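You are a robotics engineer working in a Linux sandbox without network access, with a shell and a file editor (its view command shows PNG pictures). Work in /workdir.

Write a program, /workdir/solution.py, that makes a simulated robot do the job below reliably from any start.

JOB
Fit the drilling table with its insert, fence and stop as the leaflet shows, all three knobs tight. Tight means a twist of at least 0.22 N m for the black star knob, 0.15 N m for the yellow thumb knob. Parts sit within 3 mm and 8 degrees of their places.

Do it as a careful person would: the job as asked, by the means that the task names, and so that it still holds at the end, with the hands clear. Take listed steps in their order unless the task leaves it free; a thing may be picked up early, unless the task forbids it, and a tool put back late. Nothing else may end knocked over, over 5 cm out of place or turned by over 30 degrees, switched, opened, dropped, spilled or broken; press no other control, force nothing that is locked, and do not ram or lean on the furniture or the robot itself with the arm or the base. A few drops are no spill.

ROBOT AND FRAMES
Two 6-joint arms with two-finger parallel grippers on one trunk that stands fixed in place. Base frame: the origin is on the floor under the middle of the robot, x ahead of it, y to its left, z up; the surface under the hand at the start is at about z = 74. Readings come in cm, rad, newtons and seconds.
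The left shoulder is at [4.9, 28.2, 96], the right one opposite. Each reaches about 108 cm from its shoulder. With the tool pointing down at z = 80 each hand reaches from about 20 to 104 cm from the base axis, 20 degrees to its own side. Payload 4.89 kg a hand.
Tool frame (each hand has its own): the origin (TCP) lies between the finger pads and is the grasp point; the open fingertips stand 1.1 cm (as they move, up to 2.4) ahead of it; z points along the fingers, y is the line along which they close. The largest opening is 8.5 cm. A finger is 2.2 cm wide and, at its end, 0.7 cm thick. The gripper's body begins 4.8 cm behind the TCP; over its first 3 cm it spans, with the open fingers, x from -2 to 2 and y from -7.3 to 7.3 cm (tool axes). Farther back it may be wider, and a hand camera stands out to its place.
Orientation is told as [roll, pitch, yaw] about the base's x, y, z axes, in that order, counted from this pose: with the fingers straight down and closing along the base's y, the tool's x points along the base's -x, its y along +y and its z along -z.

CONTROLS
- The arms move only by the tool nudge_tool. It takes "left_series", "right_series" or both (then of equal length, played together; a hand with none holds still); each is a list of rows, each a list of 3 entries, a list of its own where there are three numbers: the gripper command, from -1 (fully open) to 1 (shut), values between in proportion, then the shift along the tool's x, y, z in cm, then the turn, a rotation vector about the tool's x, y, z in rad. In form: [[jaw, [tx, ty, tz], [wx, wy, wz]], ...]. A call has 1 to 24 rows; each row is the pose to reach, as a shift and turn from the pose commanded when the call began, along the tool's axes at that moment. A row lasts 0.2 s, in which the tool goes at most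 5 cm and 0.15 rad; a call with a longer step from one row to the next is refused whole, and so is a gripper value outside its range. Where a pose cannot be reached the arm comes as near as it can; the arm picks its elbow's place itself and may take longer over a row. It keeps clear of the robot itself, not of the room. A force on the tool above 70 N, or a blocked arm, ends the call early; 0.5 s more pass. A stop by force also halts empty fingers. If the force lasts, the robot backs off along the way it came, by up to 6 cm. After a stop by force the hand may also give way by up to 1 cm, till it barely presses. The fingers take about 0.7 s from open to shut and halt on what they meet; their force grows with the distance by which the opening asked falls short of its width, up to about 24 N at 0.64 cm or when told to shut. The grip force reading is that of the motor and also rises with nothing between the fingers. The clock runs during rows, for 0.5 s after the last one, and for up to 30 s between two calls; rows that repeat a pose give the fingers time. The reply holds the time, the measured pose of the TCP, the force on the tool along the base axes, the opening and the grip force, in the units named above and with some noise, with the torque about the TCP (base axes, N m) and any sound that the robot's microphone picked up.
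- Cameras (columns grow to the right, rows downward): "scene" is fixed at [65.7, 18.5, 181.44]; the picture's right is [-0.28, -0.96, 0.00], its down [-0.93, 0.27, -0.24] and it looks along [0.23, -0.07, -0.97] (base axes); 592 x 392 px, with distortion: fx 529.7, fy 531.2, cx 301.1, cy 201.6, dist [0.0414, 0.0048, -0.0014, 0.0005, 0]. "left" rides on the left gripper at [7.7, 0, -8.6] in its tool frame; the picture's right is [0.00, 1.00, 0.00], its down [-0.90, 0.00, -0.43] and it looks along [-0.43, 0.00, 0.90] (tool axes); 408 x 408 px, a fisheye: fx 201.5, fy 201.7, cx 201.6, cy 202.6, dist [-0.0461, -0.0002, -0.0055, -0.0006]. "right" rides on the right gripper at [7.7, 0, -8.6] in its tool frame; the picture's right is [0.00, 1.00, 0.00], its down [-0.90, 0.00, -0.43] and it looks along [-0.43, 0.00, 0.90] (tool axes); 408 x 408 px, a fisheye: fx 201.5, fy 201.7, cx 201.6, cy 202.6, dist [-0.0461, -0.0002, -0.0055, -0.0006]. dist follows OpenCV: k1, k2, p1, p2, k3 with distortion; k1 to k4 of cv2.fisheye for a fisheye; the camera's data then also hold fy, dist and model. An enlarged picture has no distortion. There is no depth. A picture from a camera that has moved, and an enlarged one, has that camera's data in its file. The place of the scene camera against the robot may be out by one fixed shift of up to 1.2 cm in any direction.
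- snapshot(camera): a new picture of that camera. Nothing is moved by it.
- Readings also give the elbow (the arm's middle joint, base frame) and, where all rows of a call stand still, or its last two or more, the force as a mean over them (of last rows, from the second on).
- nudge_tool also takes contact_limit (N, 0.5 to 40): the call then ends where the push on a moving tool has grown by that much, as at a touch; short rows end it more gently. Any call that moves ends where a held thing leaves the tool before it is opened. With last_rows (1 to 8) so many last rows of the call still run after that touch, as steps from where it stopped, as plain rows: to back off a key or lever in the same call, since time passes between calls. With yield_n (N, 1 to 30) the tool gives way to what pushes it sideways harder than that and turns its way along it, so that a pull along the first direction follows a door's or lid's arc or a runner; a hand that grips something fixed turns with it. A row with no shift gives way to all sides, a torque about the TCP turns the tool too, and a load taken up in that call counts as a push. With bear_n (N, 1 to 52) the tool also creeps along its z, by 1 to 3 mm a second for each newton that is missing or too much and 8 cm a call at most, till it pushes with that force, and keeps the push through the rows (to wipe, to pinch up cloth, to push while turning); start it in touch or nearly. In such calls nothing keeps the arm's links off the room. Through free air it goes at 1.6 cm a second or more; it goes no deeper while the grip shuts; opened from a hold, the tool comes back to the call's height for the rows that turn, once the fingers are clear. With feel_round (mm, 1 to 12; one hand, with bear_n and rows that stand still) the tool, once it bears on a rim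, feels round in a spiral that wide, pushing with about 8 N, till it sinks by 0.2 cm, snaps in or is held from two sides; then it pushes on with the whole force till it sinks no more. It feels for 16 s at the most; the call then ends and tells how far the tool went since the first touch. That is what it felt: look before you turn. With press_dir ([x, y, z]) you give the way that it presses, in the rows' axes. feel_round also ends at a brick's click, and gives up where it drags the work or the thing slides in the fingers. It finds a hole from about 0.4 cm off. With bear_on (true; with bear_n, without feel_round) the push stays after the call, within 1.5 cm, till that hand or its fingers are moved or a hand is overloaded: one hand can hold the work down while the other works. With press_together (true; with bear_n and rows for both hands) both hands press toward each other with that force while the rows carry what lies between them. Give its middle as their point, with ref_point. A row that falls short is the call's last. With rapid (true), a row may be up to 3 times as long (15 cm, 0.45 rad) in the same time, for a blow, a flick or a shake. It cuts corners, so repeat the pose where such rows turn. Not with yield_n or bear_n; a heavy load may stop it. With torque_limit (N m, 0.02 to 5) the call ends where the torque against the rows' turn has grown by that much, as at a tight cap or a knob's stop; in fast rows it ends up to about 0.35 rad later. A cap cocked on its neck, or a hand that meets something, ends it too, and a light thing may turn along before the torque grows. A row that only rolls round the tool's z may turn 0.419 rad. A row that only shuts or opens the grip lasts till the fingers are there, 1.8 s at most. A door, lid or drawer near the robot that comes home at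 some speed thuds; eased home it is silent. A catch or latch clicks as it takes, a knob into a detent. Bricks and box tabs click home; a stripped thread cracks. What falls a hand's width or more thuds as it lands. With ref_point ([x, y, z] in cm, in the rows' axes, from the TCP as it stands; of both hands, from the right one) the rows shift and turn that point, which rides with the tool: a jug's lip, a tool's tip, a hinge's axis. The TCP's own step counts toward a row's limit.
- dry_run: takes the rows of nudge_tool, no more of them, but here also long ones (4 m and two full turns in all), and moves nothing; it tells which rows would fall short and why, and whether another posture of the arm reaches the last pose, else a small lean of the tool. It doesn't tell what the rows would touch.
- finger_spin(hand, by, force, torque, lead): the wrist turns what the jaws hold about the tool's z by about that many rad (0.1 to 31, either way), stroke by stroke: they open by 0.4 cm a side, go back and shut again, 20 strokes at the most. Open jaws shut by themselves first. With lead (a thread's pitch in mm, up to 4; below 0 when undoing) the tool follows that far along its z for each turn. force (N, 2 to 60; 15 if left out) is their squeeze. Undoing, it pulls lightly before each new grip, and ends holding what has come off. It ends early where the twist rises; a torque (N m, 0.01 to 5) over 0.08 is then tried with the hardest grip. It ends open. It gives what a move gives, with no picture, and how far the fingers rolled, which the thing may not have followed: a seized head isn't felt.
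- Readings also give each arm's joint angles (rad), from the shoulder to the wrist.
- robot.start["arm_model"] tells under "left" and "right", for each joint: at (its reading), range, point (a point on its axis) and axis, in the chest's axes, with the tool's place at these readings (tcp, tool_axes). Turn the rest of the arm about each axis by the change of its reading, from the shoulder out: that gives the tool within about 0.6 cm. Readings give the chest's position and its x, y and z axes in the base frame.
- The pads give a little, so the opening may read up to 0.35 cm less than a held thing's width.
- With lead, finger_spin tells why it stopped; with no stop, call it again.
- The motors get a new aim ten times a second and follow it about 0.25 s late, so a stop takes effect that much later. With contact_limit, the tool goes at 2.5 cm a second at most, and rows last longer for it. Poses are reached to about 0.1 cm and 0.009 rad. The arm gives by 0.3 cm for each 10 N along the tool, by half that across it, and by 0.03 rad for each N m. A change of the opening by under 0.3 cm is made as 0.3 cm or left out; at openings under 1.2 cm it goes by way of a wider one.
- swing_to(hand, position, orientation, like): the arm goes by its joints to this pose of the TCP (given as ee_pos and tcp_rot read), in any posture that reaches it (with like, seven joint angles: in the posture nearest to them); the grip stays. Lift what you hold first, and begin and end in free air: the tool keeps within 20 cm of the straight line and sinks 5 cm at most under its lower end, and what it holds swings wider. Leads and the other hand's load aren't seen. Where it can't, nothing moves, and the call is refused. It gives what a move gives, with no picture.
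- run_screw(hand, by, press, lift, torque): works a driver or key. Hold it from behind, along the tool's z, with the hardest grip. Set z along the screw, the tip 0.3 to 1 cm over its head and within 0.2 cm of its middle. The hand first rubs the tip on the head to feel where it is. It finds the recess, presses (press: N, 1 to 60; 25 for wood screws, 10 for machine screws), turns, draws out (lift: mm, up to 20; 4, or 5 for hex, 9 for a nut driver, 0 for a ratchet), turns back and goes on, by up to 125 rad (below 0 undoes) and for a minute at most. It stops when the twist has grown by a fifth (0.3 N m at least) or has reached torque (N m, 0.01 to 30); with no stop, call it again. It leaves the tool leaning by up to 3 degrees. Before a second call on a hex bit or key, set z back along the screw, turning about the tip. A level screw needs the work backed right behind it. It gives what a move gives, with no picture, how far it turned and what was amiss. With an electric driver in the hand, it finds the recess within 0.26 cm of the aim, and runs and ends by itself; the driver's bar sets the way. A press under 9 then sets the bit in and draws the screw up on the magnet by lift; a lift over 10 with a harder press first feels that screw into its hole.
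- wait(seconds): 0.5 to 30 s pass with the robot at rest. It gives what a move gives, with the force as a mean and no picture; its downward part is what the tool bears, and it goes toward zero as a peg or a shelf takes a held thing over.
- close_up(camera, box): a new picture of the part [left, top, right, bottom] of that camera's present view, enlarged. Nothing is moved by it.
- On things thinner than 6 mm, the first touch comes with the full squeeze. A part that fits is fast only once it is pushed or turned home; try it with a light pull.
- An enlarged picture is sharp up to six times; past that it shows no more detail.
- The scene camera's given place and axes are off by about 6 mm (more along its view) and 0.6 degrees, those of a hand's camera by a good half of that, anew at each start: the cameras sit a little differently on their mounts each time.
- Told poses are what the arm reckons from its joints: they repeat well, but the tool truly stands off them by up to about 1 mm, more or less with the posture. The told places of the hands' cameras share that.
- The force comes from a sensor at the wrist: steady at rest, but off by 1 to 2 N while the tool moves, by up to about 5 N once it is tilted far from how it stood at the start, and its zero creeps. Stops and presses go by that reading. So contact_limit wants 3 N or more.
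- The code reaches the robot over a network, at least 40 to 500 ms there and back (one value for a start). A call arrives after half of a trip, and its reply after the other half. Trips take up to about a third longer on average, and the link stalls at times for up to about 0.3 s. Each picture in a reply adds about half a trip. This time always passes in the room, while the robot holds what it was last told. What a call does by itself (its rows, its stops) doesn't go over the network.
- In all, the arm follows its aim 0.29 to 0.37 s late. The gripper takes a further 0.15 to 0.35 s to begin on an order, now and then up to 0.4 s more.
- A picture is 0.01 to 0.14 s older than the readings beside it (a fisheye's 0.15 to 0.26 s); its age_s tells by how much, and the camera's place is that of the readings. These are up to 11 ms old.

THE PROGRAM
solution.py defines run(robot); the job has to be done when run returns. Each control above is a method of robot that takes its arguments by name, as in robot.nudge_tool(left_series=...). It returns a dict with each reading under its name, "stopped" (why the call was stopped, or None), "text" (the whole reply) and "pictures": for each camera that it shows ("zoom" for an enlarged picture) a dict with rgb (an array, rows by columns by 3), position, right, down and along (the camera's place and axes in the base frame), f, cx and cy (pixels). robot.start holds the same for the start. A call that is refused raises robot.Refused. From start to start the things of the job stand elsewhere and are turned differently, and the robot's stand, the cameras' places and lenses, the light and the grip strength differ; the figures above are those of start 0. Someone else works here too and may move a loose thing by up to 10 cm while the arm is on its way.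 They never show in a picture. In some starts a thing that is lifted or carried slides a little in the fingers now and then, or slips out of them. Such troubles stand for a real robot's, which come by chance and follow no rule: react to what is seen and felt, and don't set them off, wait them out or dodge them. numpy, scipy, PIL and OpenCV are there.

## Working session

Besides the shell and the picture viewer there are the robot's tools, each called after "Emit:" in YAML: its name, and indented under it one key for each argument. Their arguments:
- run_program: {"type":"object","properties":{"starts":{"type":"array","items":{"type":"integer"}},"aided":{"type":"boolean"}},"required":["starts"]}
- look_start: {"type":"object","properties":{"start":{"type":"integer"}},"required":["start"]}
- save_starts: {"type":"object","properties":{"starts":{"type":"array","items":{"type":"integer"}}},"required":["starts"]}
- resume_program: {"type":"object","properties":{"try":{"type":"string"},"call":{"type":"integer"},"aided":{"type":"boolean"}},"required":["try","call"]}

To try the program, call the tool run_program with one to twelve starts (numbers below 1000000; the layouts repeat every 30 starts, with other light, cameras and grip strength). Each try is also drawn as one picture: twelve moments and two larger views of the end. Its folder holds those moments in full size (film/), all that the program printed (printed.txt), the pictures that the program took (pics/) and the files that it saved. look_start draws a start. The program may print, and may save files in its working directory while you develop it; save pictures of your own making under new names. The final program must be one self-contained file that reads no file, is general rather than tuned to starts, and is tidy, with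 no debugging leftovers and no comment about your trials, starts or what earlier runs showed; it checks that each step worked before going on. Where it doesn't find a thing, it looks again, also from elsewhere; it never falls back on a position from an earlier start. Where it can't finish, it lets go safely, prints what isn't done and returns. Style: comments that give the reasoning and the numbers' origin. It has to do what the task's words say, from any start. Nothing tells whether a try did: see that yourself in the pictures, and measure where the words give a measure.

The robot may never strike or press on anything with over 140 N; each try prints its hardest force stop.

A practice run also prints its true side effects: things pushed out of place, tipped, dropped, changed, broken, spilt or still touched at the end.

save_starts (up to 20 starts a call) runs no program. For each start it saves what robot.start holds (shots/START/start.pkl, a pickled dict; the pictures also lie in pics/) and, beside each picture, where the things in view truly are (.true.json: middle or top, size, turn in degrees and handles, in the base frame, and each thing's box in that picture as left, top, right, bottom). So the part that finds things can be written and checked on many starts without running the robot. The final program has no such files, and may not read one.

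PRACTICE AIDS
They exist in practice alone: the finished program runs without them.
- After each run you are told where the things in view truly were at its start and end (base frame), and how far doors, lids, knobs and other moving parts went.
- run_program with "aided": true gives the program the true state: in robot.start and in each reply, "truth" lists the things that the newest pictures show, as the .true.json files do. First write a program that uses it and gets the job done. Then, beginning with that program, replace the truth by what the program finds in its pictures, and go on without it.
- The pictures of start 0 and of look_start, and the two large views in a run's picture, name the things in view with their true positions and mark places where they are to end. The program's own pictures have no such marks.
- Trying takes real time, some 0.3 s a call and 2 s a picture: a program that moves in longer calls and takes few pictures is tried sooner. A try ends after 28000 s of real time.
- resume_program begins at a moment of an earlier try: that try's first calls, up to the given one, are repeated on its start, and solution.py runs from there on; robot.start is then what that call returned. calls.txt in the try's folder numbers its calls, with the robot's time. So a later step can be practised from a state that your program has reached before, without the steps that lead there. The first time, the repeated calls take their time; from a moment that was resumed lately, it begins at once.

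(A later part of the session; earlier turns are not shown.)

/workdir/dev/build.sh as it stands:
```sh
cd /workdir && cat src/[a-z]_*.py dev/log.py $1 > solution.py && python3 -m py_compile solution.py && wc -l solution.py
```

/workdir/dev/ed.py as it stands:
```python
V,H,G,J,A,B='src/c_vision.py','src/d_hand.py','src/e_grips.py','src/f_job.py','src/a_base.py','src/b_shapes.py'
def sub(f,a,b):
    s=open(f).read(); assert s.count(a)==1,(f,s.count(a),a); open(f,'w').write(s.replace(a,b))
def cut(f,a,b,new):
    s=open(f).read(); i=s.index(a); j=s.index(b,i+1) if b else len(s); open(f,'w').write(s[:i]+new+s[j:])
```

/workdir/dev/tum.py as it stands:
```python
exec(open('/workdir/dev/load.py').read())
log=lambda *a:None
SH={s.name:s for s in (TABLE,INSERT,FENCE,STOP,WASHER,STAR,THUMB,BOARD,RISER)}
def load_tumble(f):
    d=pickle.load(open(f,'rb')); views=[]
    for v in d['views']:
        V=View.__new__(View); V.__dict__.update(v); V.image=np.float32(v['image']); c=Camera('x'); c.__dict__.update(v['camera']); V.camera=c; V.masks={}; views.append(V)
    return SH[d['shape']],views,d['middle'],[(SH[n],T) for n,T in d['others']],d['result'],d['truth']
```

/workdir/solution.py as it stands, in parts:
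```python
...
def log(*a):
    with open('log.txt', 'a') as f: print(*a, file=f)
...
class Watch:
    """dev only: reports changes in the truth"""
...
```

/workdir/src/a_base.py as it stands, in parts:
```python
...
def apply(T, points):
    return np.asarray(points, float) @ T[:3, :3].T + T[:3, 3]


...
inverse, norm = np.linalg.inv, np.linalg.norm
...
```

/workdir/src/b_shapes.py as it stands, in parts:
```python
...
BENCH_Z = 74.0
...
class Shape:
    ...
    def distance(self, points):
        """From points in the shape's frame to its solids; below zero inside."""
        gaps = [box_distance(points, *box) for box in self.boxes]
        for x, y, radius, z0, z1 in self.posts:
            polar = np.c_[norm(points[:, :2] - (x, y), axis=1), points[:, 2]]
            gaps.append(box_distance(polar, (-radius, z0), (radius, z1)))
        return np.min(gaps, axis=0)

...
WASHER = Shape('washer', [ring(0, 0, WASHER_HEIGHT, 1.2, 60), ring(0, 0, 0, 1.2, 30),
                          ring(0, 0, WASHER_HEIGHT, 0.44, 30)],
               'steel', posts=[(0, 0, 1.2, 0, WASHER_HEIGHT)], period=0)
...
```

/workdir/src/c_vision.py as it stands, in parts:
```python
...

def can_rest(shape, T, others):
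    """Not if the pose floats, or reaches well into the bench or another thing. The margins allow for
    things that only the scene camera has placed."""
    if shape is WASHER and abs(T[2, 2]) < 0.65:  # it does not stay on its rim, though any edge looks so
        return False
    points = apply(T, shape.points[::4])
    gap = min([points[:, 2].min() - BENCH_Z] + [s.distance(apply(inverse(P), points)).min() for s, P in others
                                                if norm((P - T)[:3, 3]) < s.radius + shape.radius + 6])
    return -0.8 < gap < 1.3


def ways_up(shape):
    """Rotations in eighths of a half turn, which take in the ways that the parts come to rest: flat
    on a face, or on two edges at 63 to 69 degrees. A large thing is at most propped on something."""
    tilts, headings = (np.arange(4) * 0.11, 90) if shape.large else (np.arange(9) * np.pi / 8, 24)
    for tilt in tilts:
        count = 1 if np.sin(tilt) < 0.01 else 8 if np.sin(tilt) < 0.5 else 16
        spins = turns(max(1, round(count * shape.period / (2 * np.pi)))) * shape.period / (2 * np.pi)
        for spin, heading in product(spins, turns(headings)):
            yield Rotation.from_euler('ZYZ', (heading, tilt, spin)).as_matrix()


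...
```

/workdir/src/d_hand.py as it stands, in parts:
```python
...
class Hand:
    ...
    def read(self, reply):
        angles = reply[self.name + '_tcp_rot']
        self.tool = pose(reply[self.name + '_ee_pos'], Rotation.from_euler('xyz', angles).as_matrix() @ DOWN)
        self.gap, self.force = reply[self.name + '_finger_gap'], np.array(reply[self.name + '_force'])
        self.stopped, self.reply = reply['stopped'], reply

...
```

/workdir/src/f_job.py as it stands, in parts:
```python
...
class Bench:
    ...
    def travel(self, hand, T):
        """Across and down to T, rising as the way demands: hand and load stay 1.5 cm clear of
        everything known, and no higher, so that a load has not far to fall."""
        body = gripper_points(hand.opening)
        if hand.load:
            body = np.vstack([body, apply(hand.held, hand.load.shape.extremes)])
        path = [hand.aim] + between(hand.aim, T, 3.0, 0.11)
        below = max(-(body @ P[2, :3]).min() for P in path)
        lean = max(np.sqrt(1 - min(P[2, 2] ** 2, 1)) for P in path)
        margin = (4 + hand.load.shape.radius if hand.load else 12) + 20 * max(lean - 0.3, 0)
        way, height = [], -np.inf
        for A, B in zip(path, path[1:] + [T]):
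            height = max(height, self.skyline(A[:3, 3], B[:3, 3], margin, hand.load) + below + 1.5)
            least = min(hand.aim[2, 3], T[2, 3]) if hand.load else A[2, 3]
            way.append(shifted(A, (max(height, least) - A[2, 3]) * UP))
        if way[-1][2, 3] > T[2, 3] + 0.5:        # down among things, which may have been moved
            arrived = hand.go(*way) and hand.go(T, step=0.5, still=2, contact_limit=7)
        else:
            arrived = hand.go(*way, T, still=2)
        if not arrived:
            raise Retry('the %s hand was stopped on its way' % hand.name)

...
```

```bash
cd /workdir && awk '/^pick fence/{f=1} f' runs/042_start104/log.txt | grep -v 'update\|  twist\|find \|  seek' | awk '/^    (left|right)/{if(!show) next} /^pick/{show=1} /RETRY/{show=0} {print}' | cut -c1-170 | head -150
```

```text
pick fence yaw 1.50 lean 0.00 tilt -0.00
    left t=231.2 [93.03 41.53 90.33] F [ 0.6 -0.6 -0.5] gap 3.0  
    left t=235.8 [92.97 35.74 85.09] F [ 0.2 -0.8 -0.1] gap 3.0  
    left t=237.3 [92.92 35.73 84.4 ] F [-0.4 -0.5  0.5] gap 3.0  {'contact_limit': 7}
  pregrasp matched 0.64
RETRY the fence has moved
  measure table [65.03  7.65 76.5 ] yaw 0.011 tilt 0.000 worth 1.00
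  measure table [65.03  7.63 76.5 ] yaw 0.010 tilt 0.000 worth 1.00
  measure table [65.03  7.64 76.5 ] yaw 0.011 tilt 0.000 matched 1.00
  measure fence [93.25 40.37 74.84] yaw -0.066 tilt 0.000 worth 1.00
  measure fence [93.24 40.34 74.85] yaw -0.067 tilt 0.000 worth 0.99
  aslant [93.27 40.36 74.82] yaw -0.068 tilt 0.007 matched 0.99
  measure fence [93.24 40.35 74.85] yaw -0.066 tilt 0.000 matched 0.99
PLACE fence [25.46 32.42 -1.65] tilt 0.000 askew 0.077
SPOIL fence -7.707769453653313
pick fence yaw 1.50 lean 0.00 tilt -0.00
    left t=260.8 [93.03 41.42 90.41] F [ 0.2 -0.6  0.1] gap 3.0  
    left t=265.4 [92.73 32.66 85.09] F [ 0.3  0.3 -0.2] gap 3.0  
    left t=266.9 [92.69 32.65 84.42] F [ 0.1 -0.2  0.4] gap 3.0  {'contact_limit': 7}
  pregrasp matched 0.53
RETRY the fence has moved
  measure table [65.01  7.63 76.5 ] yaw 0.011 tilt 0.000 worth 1.00
  measure table [65.02  7.62 76.5 ] yaw 0.010 tilt 0.000 worth 1.00
  measure table [65.02  7.62 76.5 ] yaw 0.010 tilt 0.000 matched 1.00
  measure fence [92.97 37.22 74.97] yaw -0.066 tilt 0.000 worth 0.65
  make out fence [93.24 40.38 74.84] yaw -0.067 tilt 0.005 [95.49 40.24 76.94] from [95.1 45.7 76.5] [94.6 46.1 78. ] worth 0.95
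  measure fence [93.25 40.36 74.82] yaw -0.066 tilt 0.000 worth 0.98
  measure fence [93.23 40.32 74.85] yaw -0.067 tilt 0.000 worth 0.99
  aslant [93.27 40.35 74.8 ] yaw -0.068 tilt 0.007 matched 0.97
  measure fence [93.24 40.34 74.83] yaw -0.067 tilt 0.000 matched 0.98
PLACE fence [25.46 32.42 -1.67] tilt 0.000 askew 0.077
pick fence yaw 1.50 lean 0.00 tilt -0.00
    left t=340.6 [92.99 41.45 90.44] F [ 0.3  0.3 -0.3] gap 3.0  
    left t=345.2 [93.24 40.3  85.05] F [-0.2  0.2  0.6] gap 3.0  
    left t=346.7 [93.27 40.3  84.35] F [-0.2  0.1  0.4] gap 3.0  {'contact_limit': 7}
  pregrasp matched 0.98
    left t=347.9 [93.26 40.4  84.38] F [ 0.1 -0.3  0.5] gap 3.0  
    left t=349.0 [93.19 40.4  84.42] F [0.3 0.4 0.3] gap 3.0  
    left t=353.7 [93.21 40.41 81.38] F [-0.3 -0.1  0.2] gap 3.0  {'contact_limit': 4}
    left t=357.6 [93.2  40.32 79.01] F [-0.3  0.   0.2] gap 3.0  {'contact_limit': 4}
  down to -0.05
    left t=359.6 [93.2  40.33 79.01] F [-0.1 -0.3  0.6] gap 1.81  
   TRUTH #224 drilling fence [95.4, 40.2, 79.6] -94.0 0
    left t=361.1 [93.19 40.33 80.51] F [ 0.2 -0.2 -2.5] gap 1.81  
  weight 2.8
  hold fits 0.99 0.99 [-0.01  0.   -0.04] [ 0.002 -0.001 -0.   ]
  hold fence [0.01 0.01 0.  ] [0.    0.    0.001] matched 0.99
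   TRUTH #226 drilling fence [92.4, 36.4, 78.1] -97.0 0
   TRUTH #226 fence stop [85.4, 47.6, 77.5] -96.0 0
   STOP #226 nudge_tool stopped in row 6 (left hand): the held thing left the tool; the commanded pose is now the measured one
    left t=364.1 [86.98 32.23 85.82] F [ 0.3  0.4 -0.2] gap 0.0 stopped in row 6 (left hand): the held thing left the tool; the comman 
RETRY the fence slipped out of the fingers
  make out fence [90.13 36.75 74.87] yaw -0.115 tilt 0.005 [92.37 36.49 76.98] from [92.  37.4 76.5] [92.3 43.2 76.1] worth 0.95
  measure table [65.01  7.63 76.5 ] yaw 0.010 tilt 0.000 worth 1.00
  measure table [65.02  7.67 76.5 ] yaw 0.010 tilt 0.000 worth 1.00
  measure table [65.02  7.65 76.5 ] yaw 0.010 tilt 0.000 matched 1.00
  measure fence [90.1  36.77 74.9 ] yaw -0.115 tilt 0.000 worth 0.95
  measure fence [90.13 36.73 74.86] yaw -0.115 tilt 0.000 worth 1.00
  aslant [90.16 36.73 74.82] yaw -0.115 tilt 0.007 matched 0.99
  measure fence [90.12 36.74 74.86] yaw -0.115 tilt 0.000 matched 1.00
PLACE fence [22.31 28.83 -1.64] tilt 0.000 askew 0.126
pick fence yaw 1.46 lean 0.00 tilt -0.00
    left t=431.8 [89.86 37.73 90.46] F [-0.5 -0.4 -0.1] gap 3.03  
    left t=436.4 [90.17 36.71 85.13] F [-0.3 -0.4 -0.2] gap 3.03  
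    left t=437.9 [90.19 36.72 84.48] F [ 0.2 -0.4 -0.2] gap 3.03  {'contact_limit': 7}
  pregrasp matched 0.97
    left t=439.1 [90.06 36.81 84.38] F [ 0.6 -0.6  0.1] gap 3.03  
    left t=440.2 [90.18 36.83 84.5 ] F [0.4 0.4 0.2] gap 3.03  
    left t=441.4 [90.06 36.82 84.45] F [ 0.   0.6 -0.5] gap 3.03  
    left t=446.1 [90.1  36.72 81.42] F [-0.5  1.1 -0.3] gap 3.03  {'contact_limit': 4}
    left t=450.1 [90.09 36.73 79.11] F [-0.1  0.2 -0.3] gap 3.03  {'contact_limit': 4}
  down to 0.02
    left t=452.0 [90.09 36.74 79.12] F [-0.4 -0.4  0.3] gap 1.81  
   TRUTH #276 drilling fence [92.4, 36.5, 79.6] -97.0 0
    left t=453.5 [90.14 36.79 80.58] F [-0.7  0.2 -2.1] gap 1.81  
  weight 1.6
  hold fits 1.00 1.00 [-0.   -0.   -0.03] [ 0.002 -0.003 -0.   ]
  hold fence [0.03 0.02 0.  ] [0. 0. 0.] matched 1.00
   TRUTH #278 drilling fence [89.7, 33.9, 78.1] -97.0 0
   TRUTH #278 fence stop [78.7, 52.2, 76.2] -125.0 90
   STOP #278 nudge_tool stopped in row 6 (left hand): the held thing left the tool; the commanded pose is now the measured one
    left t=456.4 [84.52 29.45 85.92] F [-0.6 -0.6  0. ] gap 0.0 stopped in row 6 (left hand): the held thing left the tool; the comman 
RETRY the fence slipped out of the fingers
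  make out fence [87.54 34.27 74.85] yaw -0.127 tilt 0.006 [89.77 33.98 76.97] from [89.2 27.6 76.5] [89.8 29.9 75. ] worth 0.00
  make out fence [87.54 34.25 74.83] yaw -0.128 tilt 0.007 [89.76 33.97 76.94] from [89.4 30.3 76.5] [89.8 30.1 75. ] worth 0.00
  make out fence [87.52 34.25 74.85] yaw -0.126 tilt 0.006 [89.75 33.97 76.96] from [90.3 36.8 76.5] [91. 37. 75.] worth 0.00
  make out fence [87.51 34.26 74.84] yaw -0.127 tilt 0.006 [89.74 33.98 76.96] from [90.7 40.9 76.5] [90.  36.6 76.3] worth 0.00
  make out fence [87.52 34.24 74.85] yaw -0.127 tilt 0.007 [89.75 33.95 76.96] from [71.9 18.8 76.5] [89.4 29.1 75. ] worth 0.00
  make out fence [87.54 34.23 74.87] yaw -0.127 tilt 0.006 [89.76 33.94 76.98] from [70.1 20.  76.5] [87.6 29.2 75. ] worth 0.00
Traceback (most recent call last):
  File "solution.py", line 1599, in run
    job.run(to_do)
    ~~~~~~~^^^^^^^
  File "solution.py", line 1586, in run
    self.attempt(self.fit, part, base, offset)
    ~~~~~~~~~~~~^^^^^^^^^^^^^^^^^^^^^^^^^^^^^^
  File "solution.py", line 1554, in attempt
    return step(*arguments)
  File "solution.py", line 1657, in fit
    return _fit(self, part, base, offset)
  File "solution.py", line 1542, in fit
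    if self.put(part, base, offset):
       ~~~~~~~~^^^^^^^^^^^^^^^^^^^^
  File "solution.py", line 1496, in put
    self.seek(part)
    ~~~~~~~~~^^^^^^
  File "solution.py", line 1173, in seek
    raise Failed('the %s was not found again' % part.shape.name)
<run_path>.Failed: the fence was not found again
```

View /workdir/runs/042_start104/film.png

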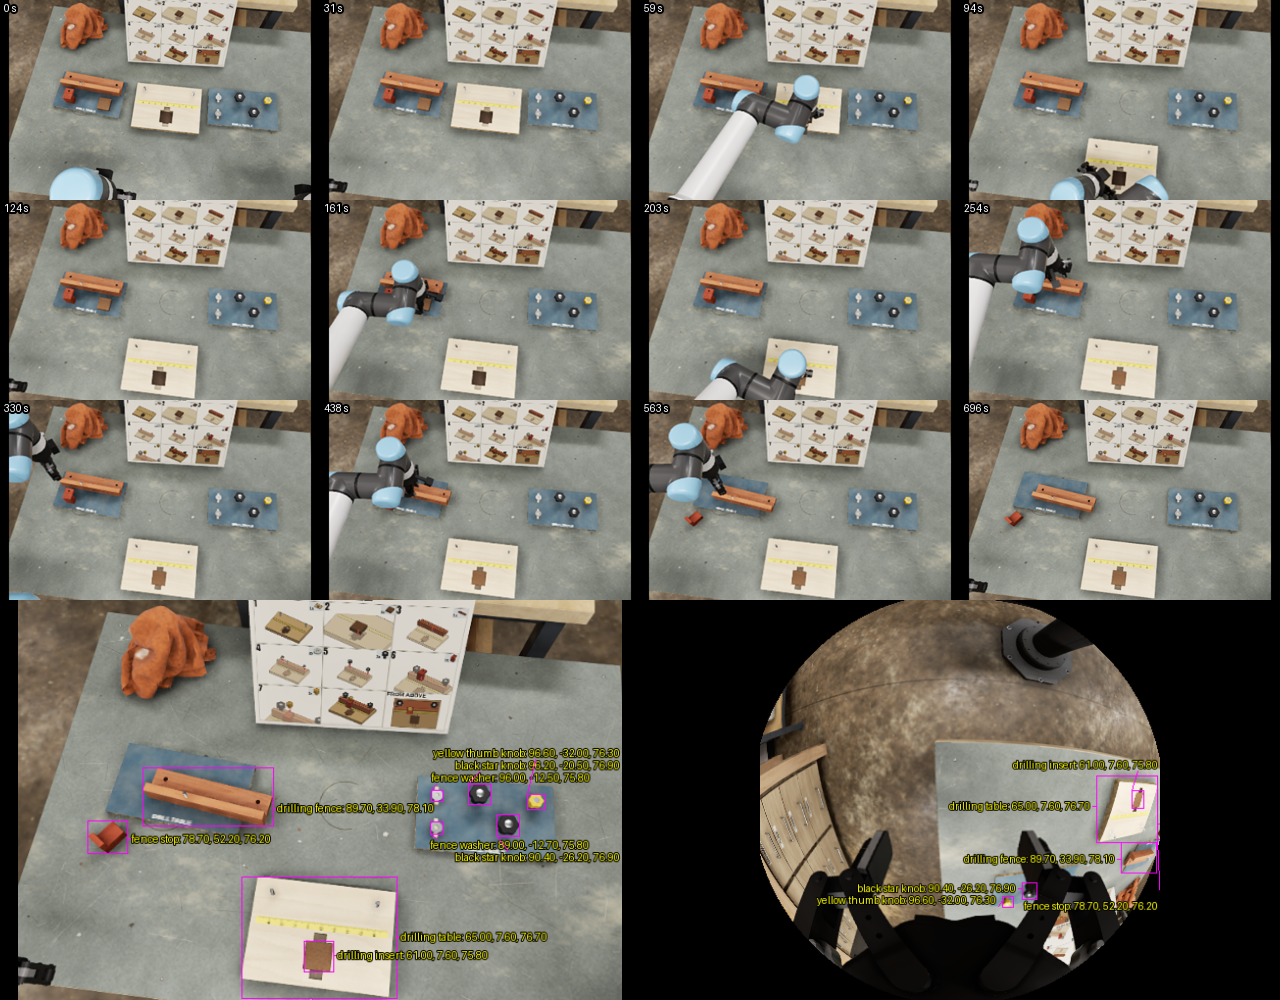

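```bash
cd /workdir && for f in runs/02[0-9]*/log.txt runs/034*/log.txt runs/04*/log.txt; do grep -q DROP $f || awk -v f=${f#runs/} '/^pick/{n=$2; c=0} /^    (left|right)/{c++; if($0 ~ /left the tool/){match($0,/\[[^]]*\]/); p=substr($0,RSTART,RLENGTH); match($0,/row [0-9]+/); r=substr($0,RSTART,RLENGTH); print substr(f,1,12), n, r, p, "prev", q}; match($0,/\[[^]]*\]/); q=substr($0,RSTART,RLENGTH)}' $f; done; sed -n '222,228p;274,280p' runs/042_start104/calls.txt; ls runs/042_start104
```

```text
022_start12/ star row 9 [84.08 -1.7  88.39] prev [ 96.51 -20.52  80.44]
022_start12/ stop row 13 [68.05 14.41 89.98] prev [86.53 46.7  81.97]
022_start14/ insert row 7 [74.72 21.46 83.49] prev [87.09 33.83 78.79]
022_start14/ stop row 13 [69.11 16.99 90.27] prev [86.95 47.88 81.96]
022_start15/ insert row 6 [78.81 25.58 83.86] prev [86.56 33.46 79.11]
022_start15/ insert row 10 [60.84  7.43 83.5 ] prev [82.98 30.18 78.79]
022_start19/ stop row 6 [83.19 39.29 90.2 ] prev [87.73 46.7  81.92]
023_start12/ star row 5 [ 93.28 -15.67  88.58] prev [ 96.41 -20.46  80.52]
023_start14/ stop row 6 [79.94 36.   90.03] prev [86.99 47.84 81.93]
023_start15/ insert row 4 [86.6  33.51 79.1 ] prev [86.59 33.5  77.57]
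023_start15/ stop row 4 [83.01 43.1  89.91] prev [85.43 47.41 81.91]
023_start4/l star row 10 [71.7  -2.71 86.41] prev [ 96.79 -21.17  80.51]
034_start60/ insert row 8 [78.46 23.5  83.13] prev [88.78 34.21 78.72]
034_start65/ stop row 9 [78.04 29.95 82.64] prev [89.24 47.8  81.97]
034_start67/ insert row 4 [85.37 32.53 83.01] prev [88.58 35.71 78.72]
040_start103 insert row 16 [61.05  5.72 83.8 ] prev [89.61 32.91 79.14]
041_start102 thumb row 15 [75.2   0.48 86.62] prev [ 97.29 -32.17  79.59]
041_start104 insert row 4 [87.14 33.78 78.75] prev [87.15 33.78 77.27]
042_start104 fence row 6 [86.98 32.23 85.82] prev [93.19 40.33 80.51]
042_start104 fence row 6 [84.52 29.45 85.92] prev [90.14 36.79 80.58]
222 357.6 s nudge_tool
223 359.6 s nudge_tool
224 361.1 s nudge_tool
225 361.3 s close_up
226 364.1 s nudge_tool
227 365.8 s nudge_tool
228 367.0 s nudge_tool
274 450.1 s nudge_tool
275 452.0 s nudge_tool
276 453.5 s nudge_tool
277 453.7 s close_up
278 456.4 s nudge_tool
279 458.4 s nudge_tool
280 459.5 s nudge_tool
calls.txt
film
film.png
log.txt
pics
printed.txt
solution.py
tumble0207.pkl
tumble0251.pkl
tumble0303.pkl
tumble0313.pkl
tumble0323.pkl
tumble0339.pkl
tumble0349.pkl
tumble0362.pkl
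```

```bash
cd /workdir && cat > /tmp/e.py <<'EOF'
exec(open('dev/ed.py').read())
cut(V,"def can_rest(","def ways_up",'''def can_rest(shape, T, others):
    """Not if the pose floats, or reaches well into the bench or another thing. The margins allow for
    things that only the scene camera has placed; a large thing may have knocked small ones aside."""
    if shape is WASHER and abs(T[2, 2]) < 0.65:  # it does not stay on its rim, though any edge looks so
        return False
    points = apply(T, shape.points[::4])
    gaps = [s.distance(apply(inverse(P), points)).min() for s, P in others
            if s.large >= shape.large and norm((P - T)[:3, 3]) < s.radius + shape.radius + 6]
    return -0.8 < min(gaps + [points[:, 2].min() - BENCH_Z]) < 1.3


''')
EOF
python3 /tmp/e.py; sh dev/build.sh dev/x7.py; cat dev/t12.py
```

```text
1676 solution.py
exec(open('/workdir/dev/tum.py').read())
TN={v.name:k for k,v in NAMES.items()}
fs=sorted(glob.glob('runs/%s/tumble*.pkl'%(sys.argv[3] if len(sys.argv)>3 else '*')))[int(sys.argv[1])::int(sys.argv[2])]
for f in fs:
    shape,views,middle,others,res,truth=load_tumble(f)
    t0=time.time(); T,w=find_tumbled(shape,views,middle,others)
    ts=[t for t in truth if t['name']==TN[shape.name]]
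    t=min(ts,key=lambda t:norm(np.array(t['centre'])-middle)) if ts else dict(centre=[0,0,0])
    print(f[5:],shape.name[:5],'old %.2f new %.2f'%(res[1],w),'err %.2f'%norm(apply(T,shape.middle)-t['centre']),'tilt %.0f/%d'%(np.degrees(tilt_of(T)),t.get('tilt',0)),'%.0fs'%(time.time()-t0),flush=True)
```

Emit:
run_program:
  starts: [104]
  aided: true

```text
start 104: the program ran to its end; ended at 1527 s after 700 calls; force stops 0; side effects: none; picture: runs/043_start104/film.png
truly, at the start (base frame, cm): drilling table middle [88.8, 8.0, 76.7], turned -89.0 degrees; drilling insert middle [87.2, 33.7, 75.6], turned -94.0 degrees; drilling fence middle [95.5, 40.2, 78.1], turned -94.0 degrees; fence stop middle [88.3, 47.7, 77.5], turned -94.0 degrees; fence washer middle [89.0, -12.7, 75.8], turned -88.0 degrees; fence washer middle [96.0, -12.5, 75.8], turned -88.0 degrees; black star knob middle [96.2, -20.5, 76.9], turned -88.0 degrees; black star knob middle [90.4, -26.2, 76.9], turned -88.0 degrees; yellow thumb knob middle [96.6, -32.0, 76.3], turned -88.0 degrees
truly, at the end (base frame, cm): drilling table middle [89.0, 8.0, 76.7], turned -89.0 degrees; drilling insert middle [85.0, 7.9, 75.8], turned -89.0 degrees; drilling fence middle [94.3, 8.0, 79.7], turned -89.0 degrees; fence stop middle [90.8, 11.4, 79.3], turned -89.0 degrees; fence washer middle [95.7, -1.8, 78.1], turned -81.0 degrees; fence washer middle [95.3, 18.1, 78.1], turned -86.0 degrees; black star knob middle [95.3, 18.1, 80.3], turned -101.0 degrees; black star knob middle [95.7, -1.9, 80.3], turned -95.0 degrees; yellow thumb knob middle [92.0, 11.5, 83.3], turned -95.0 degrees
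Trying again: the fence has moved
Trying again: the fence has moved
```

```bash
cd /workdir && cat > /tmp/e.py <<'EOF'
exec(open('dev/ed.py').read())
sub(J,"""        if way[-1][2, 3] > T[2, 3] + 0.5:        # down among""","""        way.insert(0, way[0])                    # the arm lags, and would cut the first corner
        if way[-1][2, 3] > T[2, 3] + 0.5:        # down among""")
EOF
python3 /tmp/e.py; timeout 500 python3 dev/t12.py 0 1 042_start104
```

```text
042_start104/tumble0207.pkl fence old 0.95 new 0.95 err 1.16 tilt 0/0 20s
042_start104/tumble0251.pkl fence old 0.95 new 0.95 err 1.12 tilt 0/0 17s
042_start104/tumble0303.pkl fence old 0.00 new 0.93 err 1.14 tilt 0/0 16s
042_start104/tumble0313.pkl fence old 0.00 new 0.96 err 1.16 tilt 0/0 14s
042_start104/tumble0323.pkl fence old 0.00 new 0.98 err 1.14 tilt 0/0 16s
042_start104/tumble0339.pkl fence old 0.00 new 0.97 err 1.15 tilt 0/0 17s
042_start104/tumble0349.pkl fence old 0.00 new 0.95 err 1.14 tilt 0/0 17s
042_start104/tumble0362.pkl fence old 0.00 new 0.93 err 1.12 tilt 0/0 17s
```

```bash
cd /workdir && cp -r src old/src_043 && cat > dev/final.sh <<'EOF'
cd /workdir && cat src/[a-z]_*.py | grep -v '^ *log(\|^    robot = Watch(robot)$\|^    robot.job = job$' > solution.py && python3 -m py_compile solution.py && wc -l solution.py
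EOF
sh dev/final.sh; awk 'length>110{print FILENAME": "FNR": "length}' solution.py | wc -l; awk 'length>118{print FNR": "$0}' solution.py; python3 -m pyflakes solution.py 2>&1 | head; grep -n -i 'truth\|trial\|debug\|start [0-9]\|dev\b\|fmt(' solution.py
```

```text
1575 solution.py
23
1053:             risers = [flat(*p.pose[:3, 3], yaw_of(T)) for p in found if p.shape is WASHER and norm((p.pose - T)[:2, 3]) < 16]
1089:             views.append(self.view_of(hand, apply(T, shape.middle), 16 + 0.65 * shape.radius, yaw, shape.radius + room))
1255:         T, matched = refine(shape, part.pose, [hand.look(part.middle, shape.radius + 0.7)], LEVEL, 0.3, self.others(part))
1292:         swung = [slipped(*way) for way in product((0, 0.4, 0.8, 1.2), np.linspace(-0.4, 0.4, 17 if shape.large else 7))]
1293:         guesses = [T, slipped(0.4), slipped(0.8), slipped(1.2), search(shape, view, swung, 1.2, others, loose, axes)[0]]
python3.13: No module named pyflakes
```

```bash
cd /workdir && awk 'length>110 && $1 !~ /^log\(/{print FILENAME": "FNR": "$0}' src/*.py; python3 - <<'EOF'
import ast,collections
t=ast.parse(open('solution.py').read())
loads=collections.Counter(n.id for n in ast.walk(t) if isinstance(n,ast.Name) and isinstance(n.ctx,ast.Load))
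attrs=collections.Counter(n.attr for n in ast.walk(t) if isinstance(n,ast.Attribute) and isinstance(n.ctx,ast.Load))
for n in ast.walk(t):
    if isinstance(n,ast.FunctionDef):
        if not loads[n.name] and not attrs[n.name] and not n.name.startswith('__'): print('unused def',n.name)
        l={m.id for m in ast.walk(n) if isinstance(m,ast.Name) and isinstance(m.ctx,ast.Load)}
        s={m.id for m in ast.walk(n) if isinstance(m,ast.Name) and isinstance(m.ctx,ast.Store)}|{a.arg for a in n.args.args}
        if s-l-{'_','self'}: print(n.name,s-l-{'_'})
    if isinstance(n,ast.Attribute) and isinstance(n.ctx,ast.Store) and not attrs[n.attr]: print('unused attr',n.attr)
for n in t.body:
    for m in ast.walk(n) if isinstance(n,ast.Assign) else []:
        if isinstance(m,ast.Name) and isinstance(m.ctx,ast.Store) and not loads[m.id]: print('unused',m.id)
EOF
```

```text
src/b_shapes.py: 17: TABLE_BOX = (-TABLE_HALF_DEPTH, -TABLE_HALF_WIDTH, -2 * TABLE_THICKNESS), (TABLE_HALF_DEPTH, TABLE_HALF_WIDTH, 0)
src/c_vision.py: 184:         self.layers.append(cv2.resize(view.mask(shape.colour), small.shape[1::-1], interpolation=cv2.INTER_AREA))
src/c_vision.py: 273:     return sunk or any(np.mean(s.distance(apply(inverse(P), core)) < 0.15) > 0.35 for s, P in alike(shape, others))
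src/c_vision.py: 283:         T, worth = search(shape, view, turned_about(shape, shifted(rest, place - middle)), 0.5 * shape.radius, others)
src/c_vision.py: 286:         if worth > best_worth and in_view and allowed(apply(T, shape.middle)) and not is_another(shape, T, others):
src/f_job.py: 174:             risers = [flat(*p.pose[:3, 3], yaw_of(T)) for p in found if p.shape is WASHER and norm((p.pose - T)[:2, 3]) < 16]
src/f_job.py: 201:             self.scene.mount = pose(error @ View(self.robot.start['pictures']['scene'], self.scene).told[:3, :3])
src/f_job.py: 211:             views.append(self.view_of(hand, apply(T, shape.middle), 16 + 0.65 * shape.radius, yaw, shape.radius + room))
src/f_job.py: 219:             aslant, better = refine(shape, refine(shape, T, views, FREE, 0.5, others)[0], views, FREE, 0.15, others)
src/f_job.py: 238:             near = likely_places(shape, views[-1], place[2], lambda p: norm(p - place, axis=-1) < room, others, 3)
src/f_job.py: 248:         same = [T @ pose(shape.middle, turn((0, 0, a)) @ R) @ pose(-shape.middle) for R in flips for a in spins]
src/f_job.py: 316:                 and self.clearance(shifted(G, grip.spare * way_up(G)), grip.opening, part) > room and hand.reaches(G))
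src/f_job.py: 321:         ways = [(grip, lean) for grip in FITTING_GRIPS[part.shape] for lean in np.arange(0, fit.lean + 0.01, 0.1)]
src/f_job.py: 382:         above = ((part.extremes[near] - tip) @ up).max() + 0.8 + 1.1 * abs(G[:3, 0] @ up)    # 1.1: a pad's corner
src/f_job.py: 385:         T, matched = refine(shape, part.pose, [hand.look(part.middle, shape.radius + 0.7)], LEVEL, 0.3, self.others(part))
src/f_job.py: 419:         T, matched = refine(shape, part.pose, [view], (0.3, 0.1, 0.003, 0.003, 0.003, 0.03), 0.25, others, axes)
src/f_job.py: 425:         swung = [slipped(*way) for way in product((0, 0.4, 0.8, 1.2), np.linspace(-0.4, 0.4, 17 if shape.large else 7))]
src/f_job.py: 426:         guesses = [T, slipped(0.4), slipped(0.8), slipped(1.2), search(shape, view, swung, 1.2, others, loose, axes)[0]]
src/f_job.py: 450:             if abs(tool_yaw(T)) < 1.7 and self.skyline(P[:3, 3], P[:3, 3], part.shape.radius + 6, part) <= BOARD_Z:
src/f_job.py: 518:             hand.go(table.pose @ fingers, self.table_home @ pose((0.12, 0, 0)) @ fingers, step=0.5, contact_limit=40)
src/f_job.py: 558:             T, matched = refine(base.shape, base.pose, [hand.look(base.middle, 20)], LEVEL, 0.6, self.others(base))
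src/f_job.py: 606:         if part.shape is INSERT and norm((part.middle - apply(base.pose, offset))[:2]) < (6 if part.lost else 2):
src/f_job.py: 636:         G = tool_pose((*apply(base.pose, offset)[:2], knob.pose[2, 3] + shape.neck + fingertip_reach(width)), yaw)
rescue_grip {'cost'}
```

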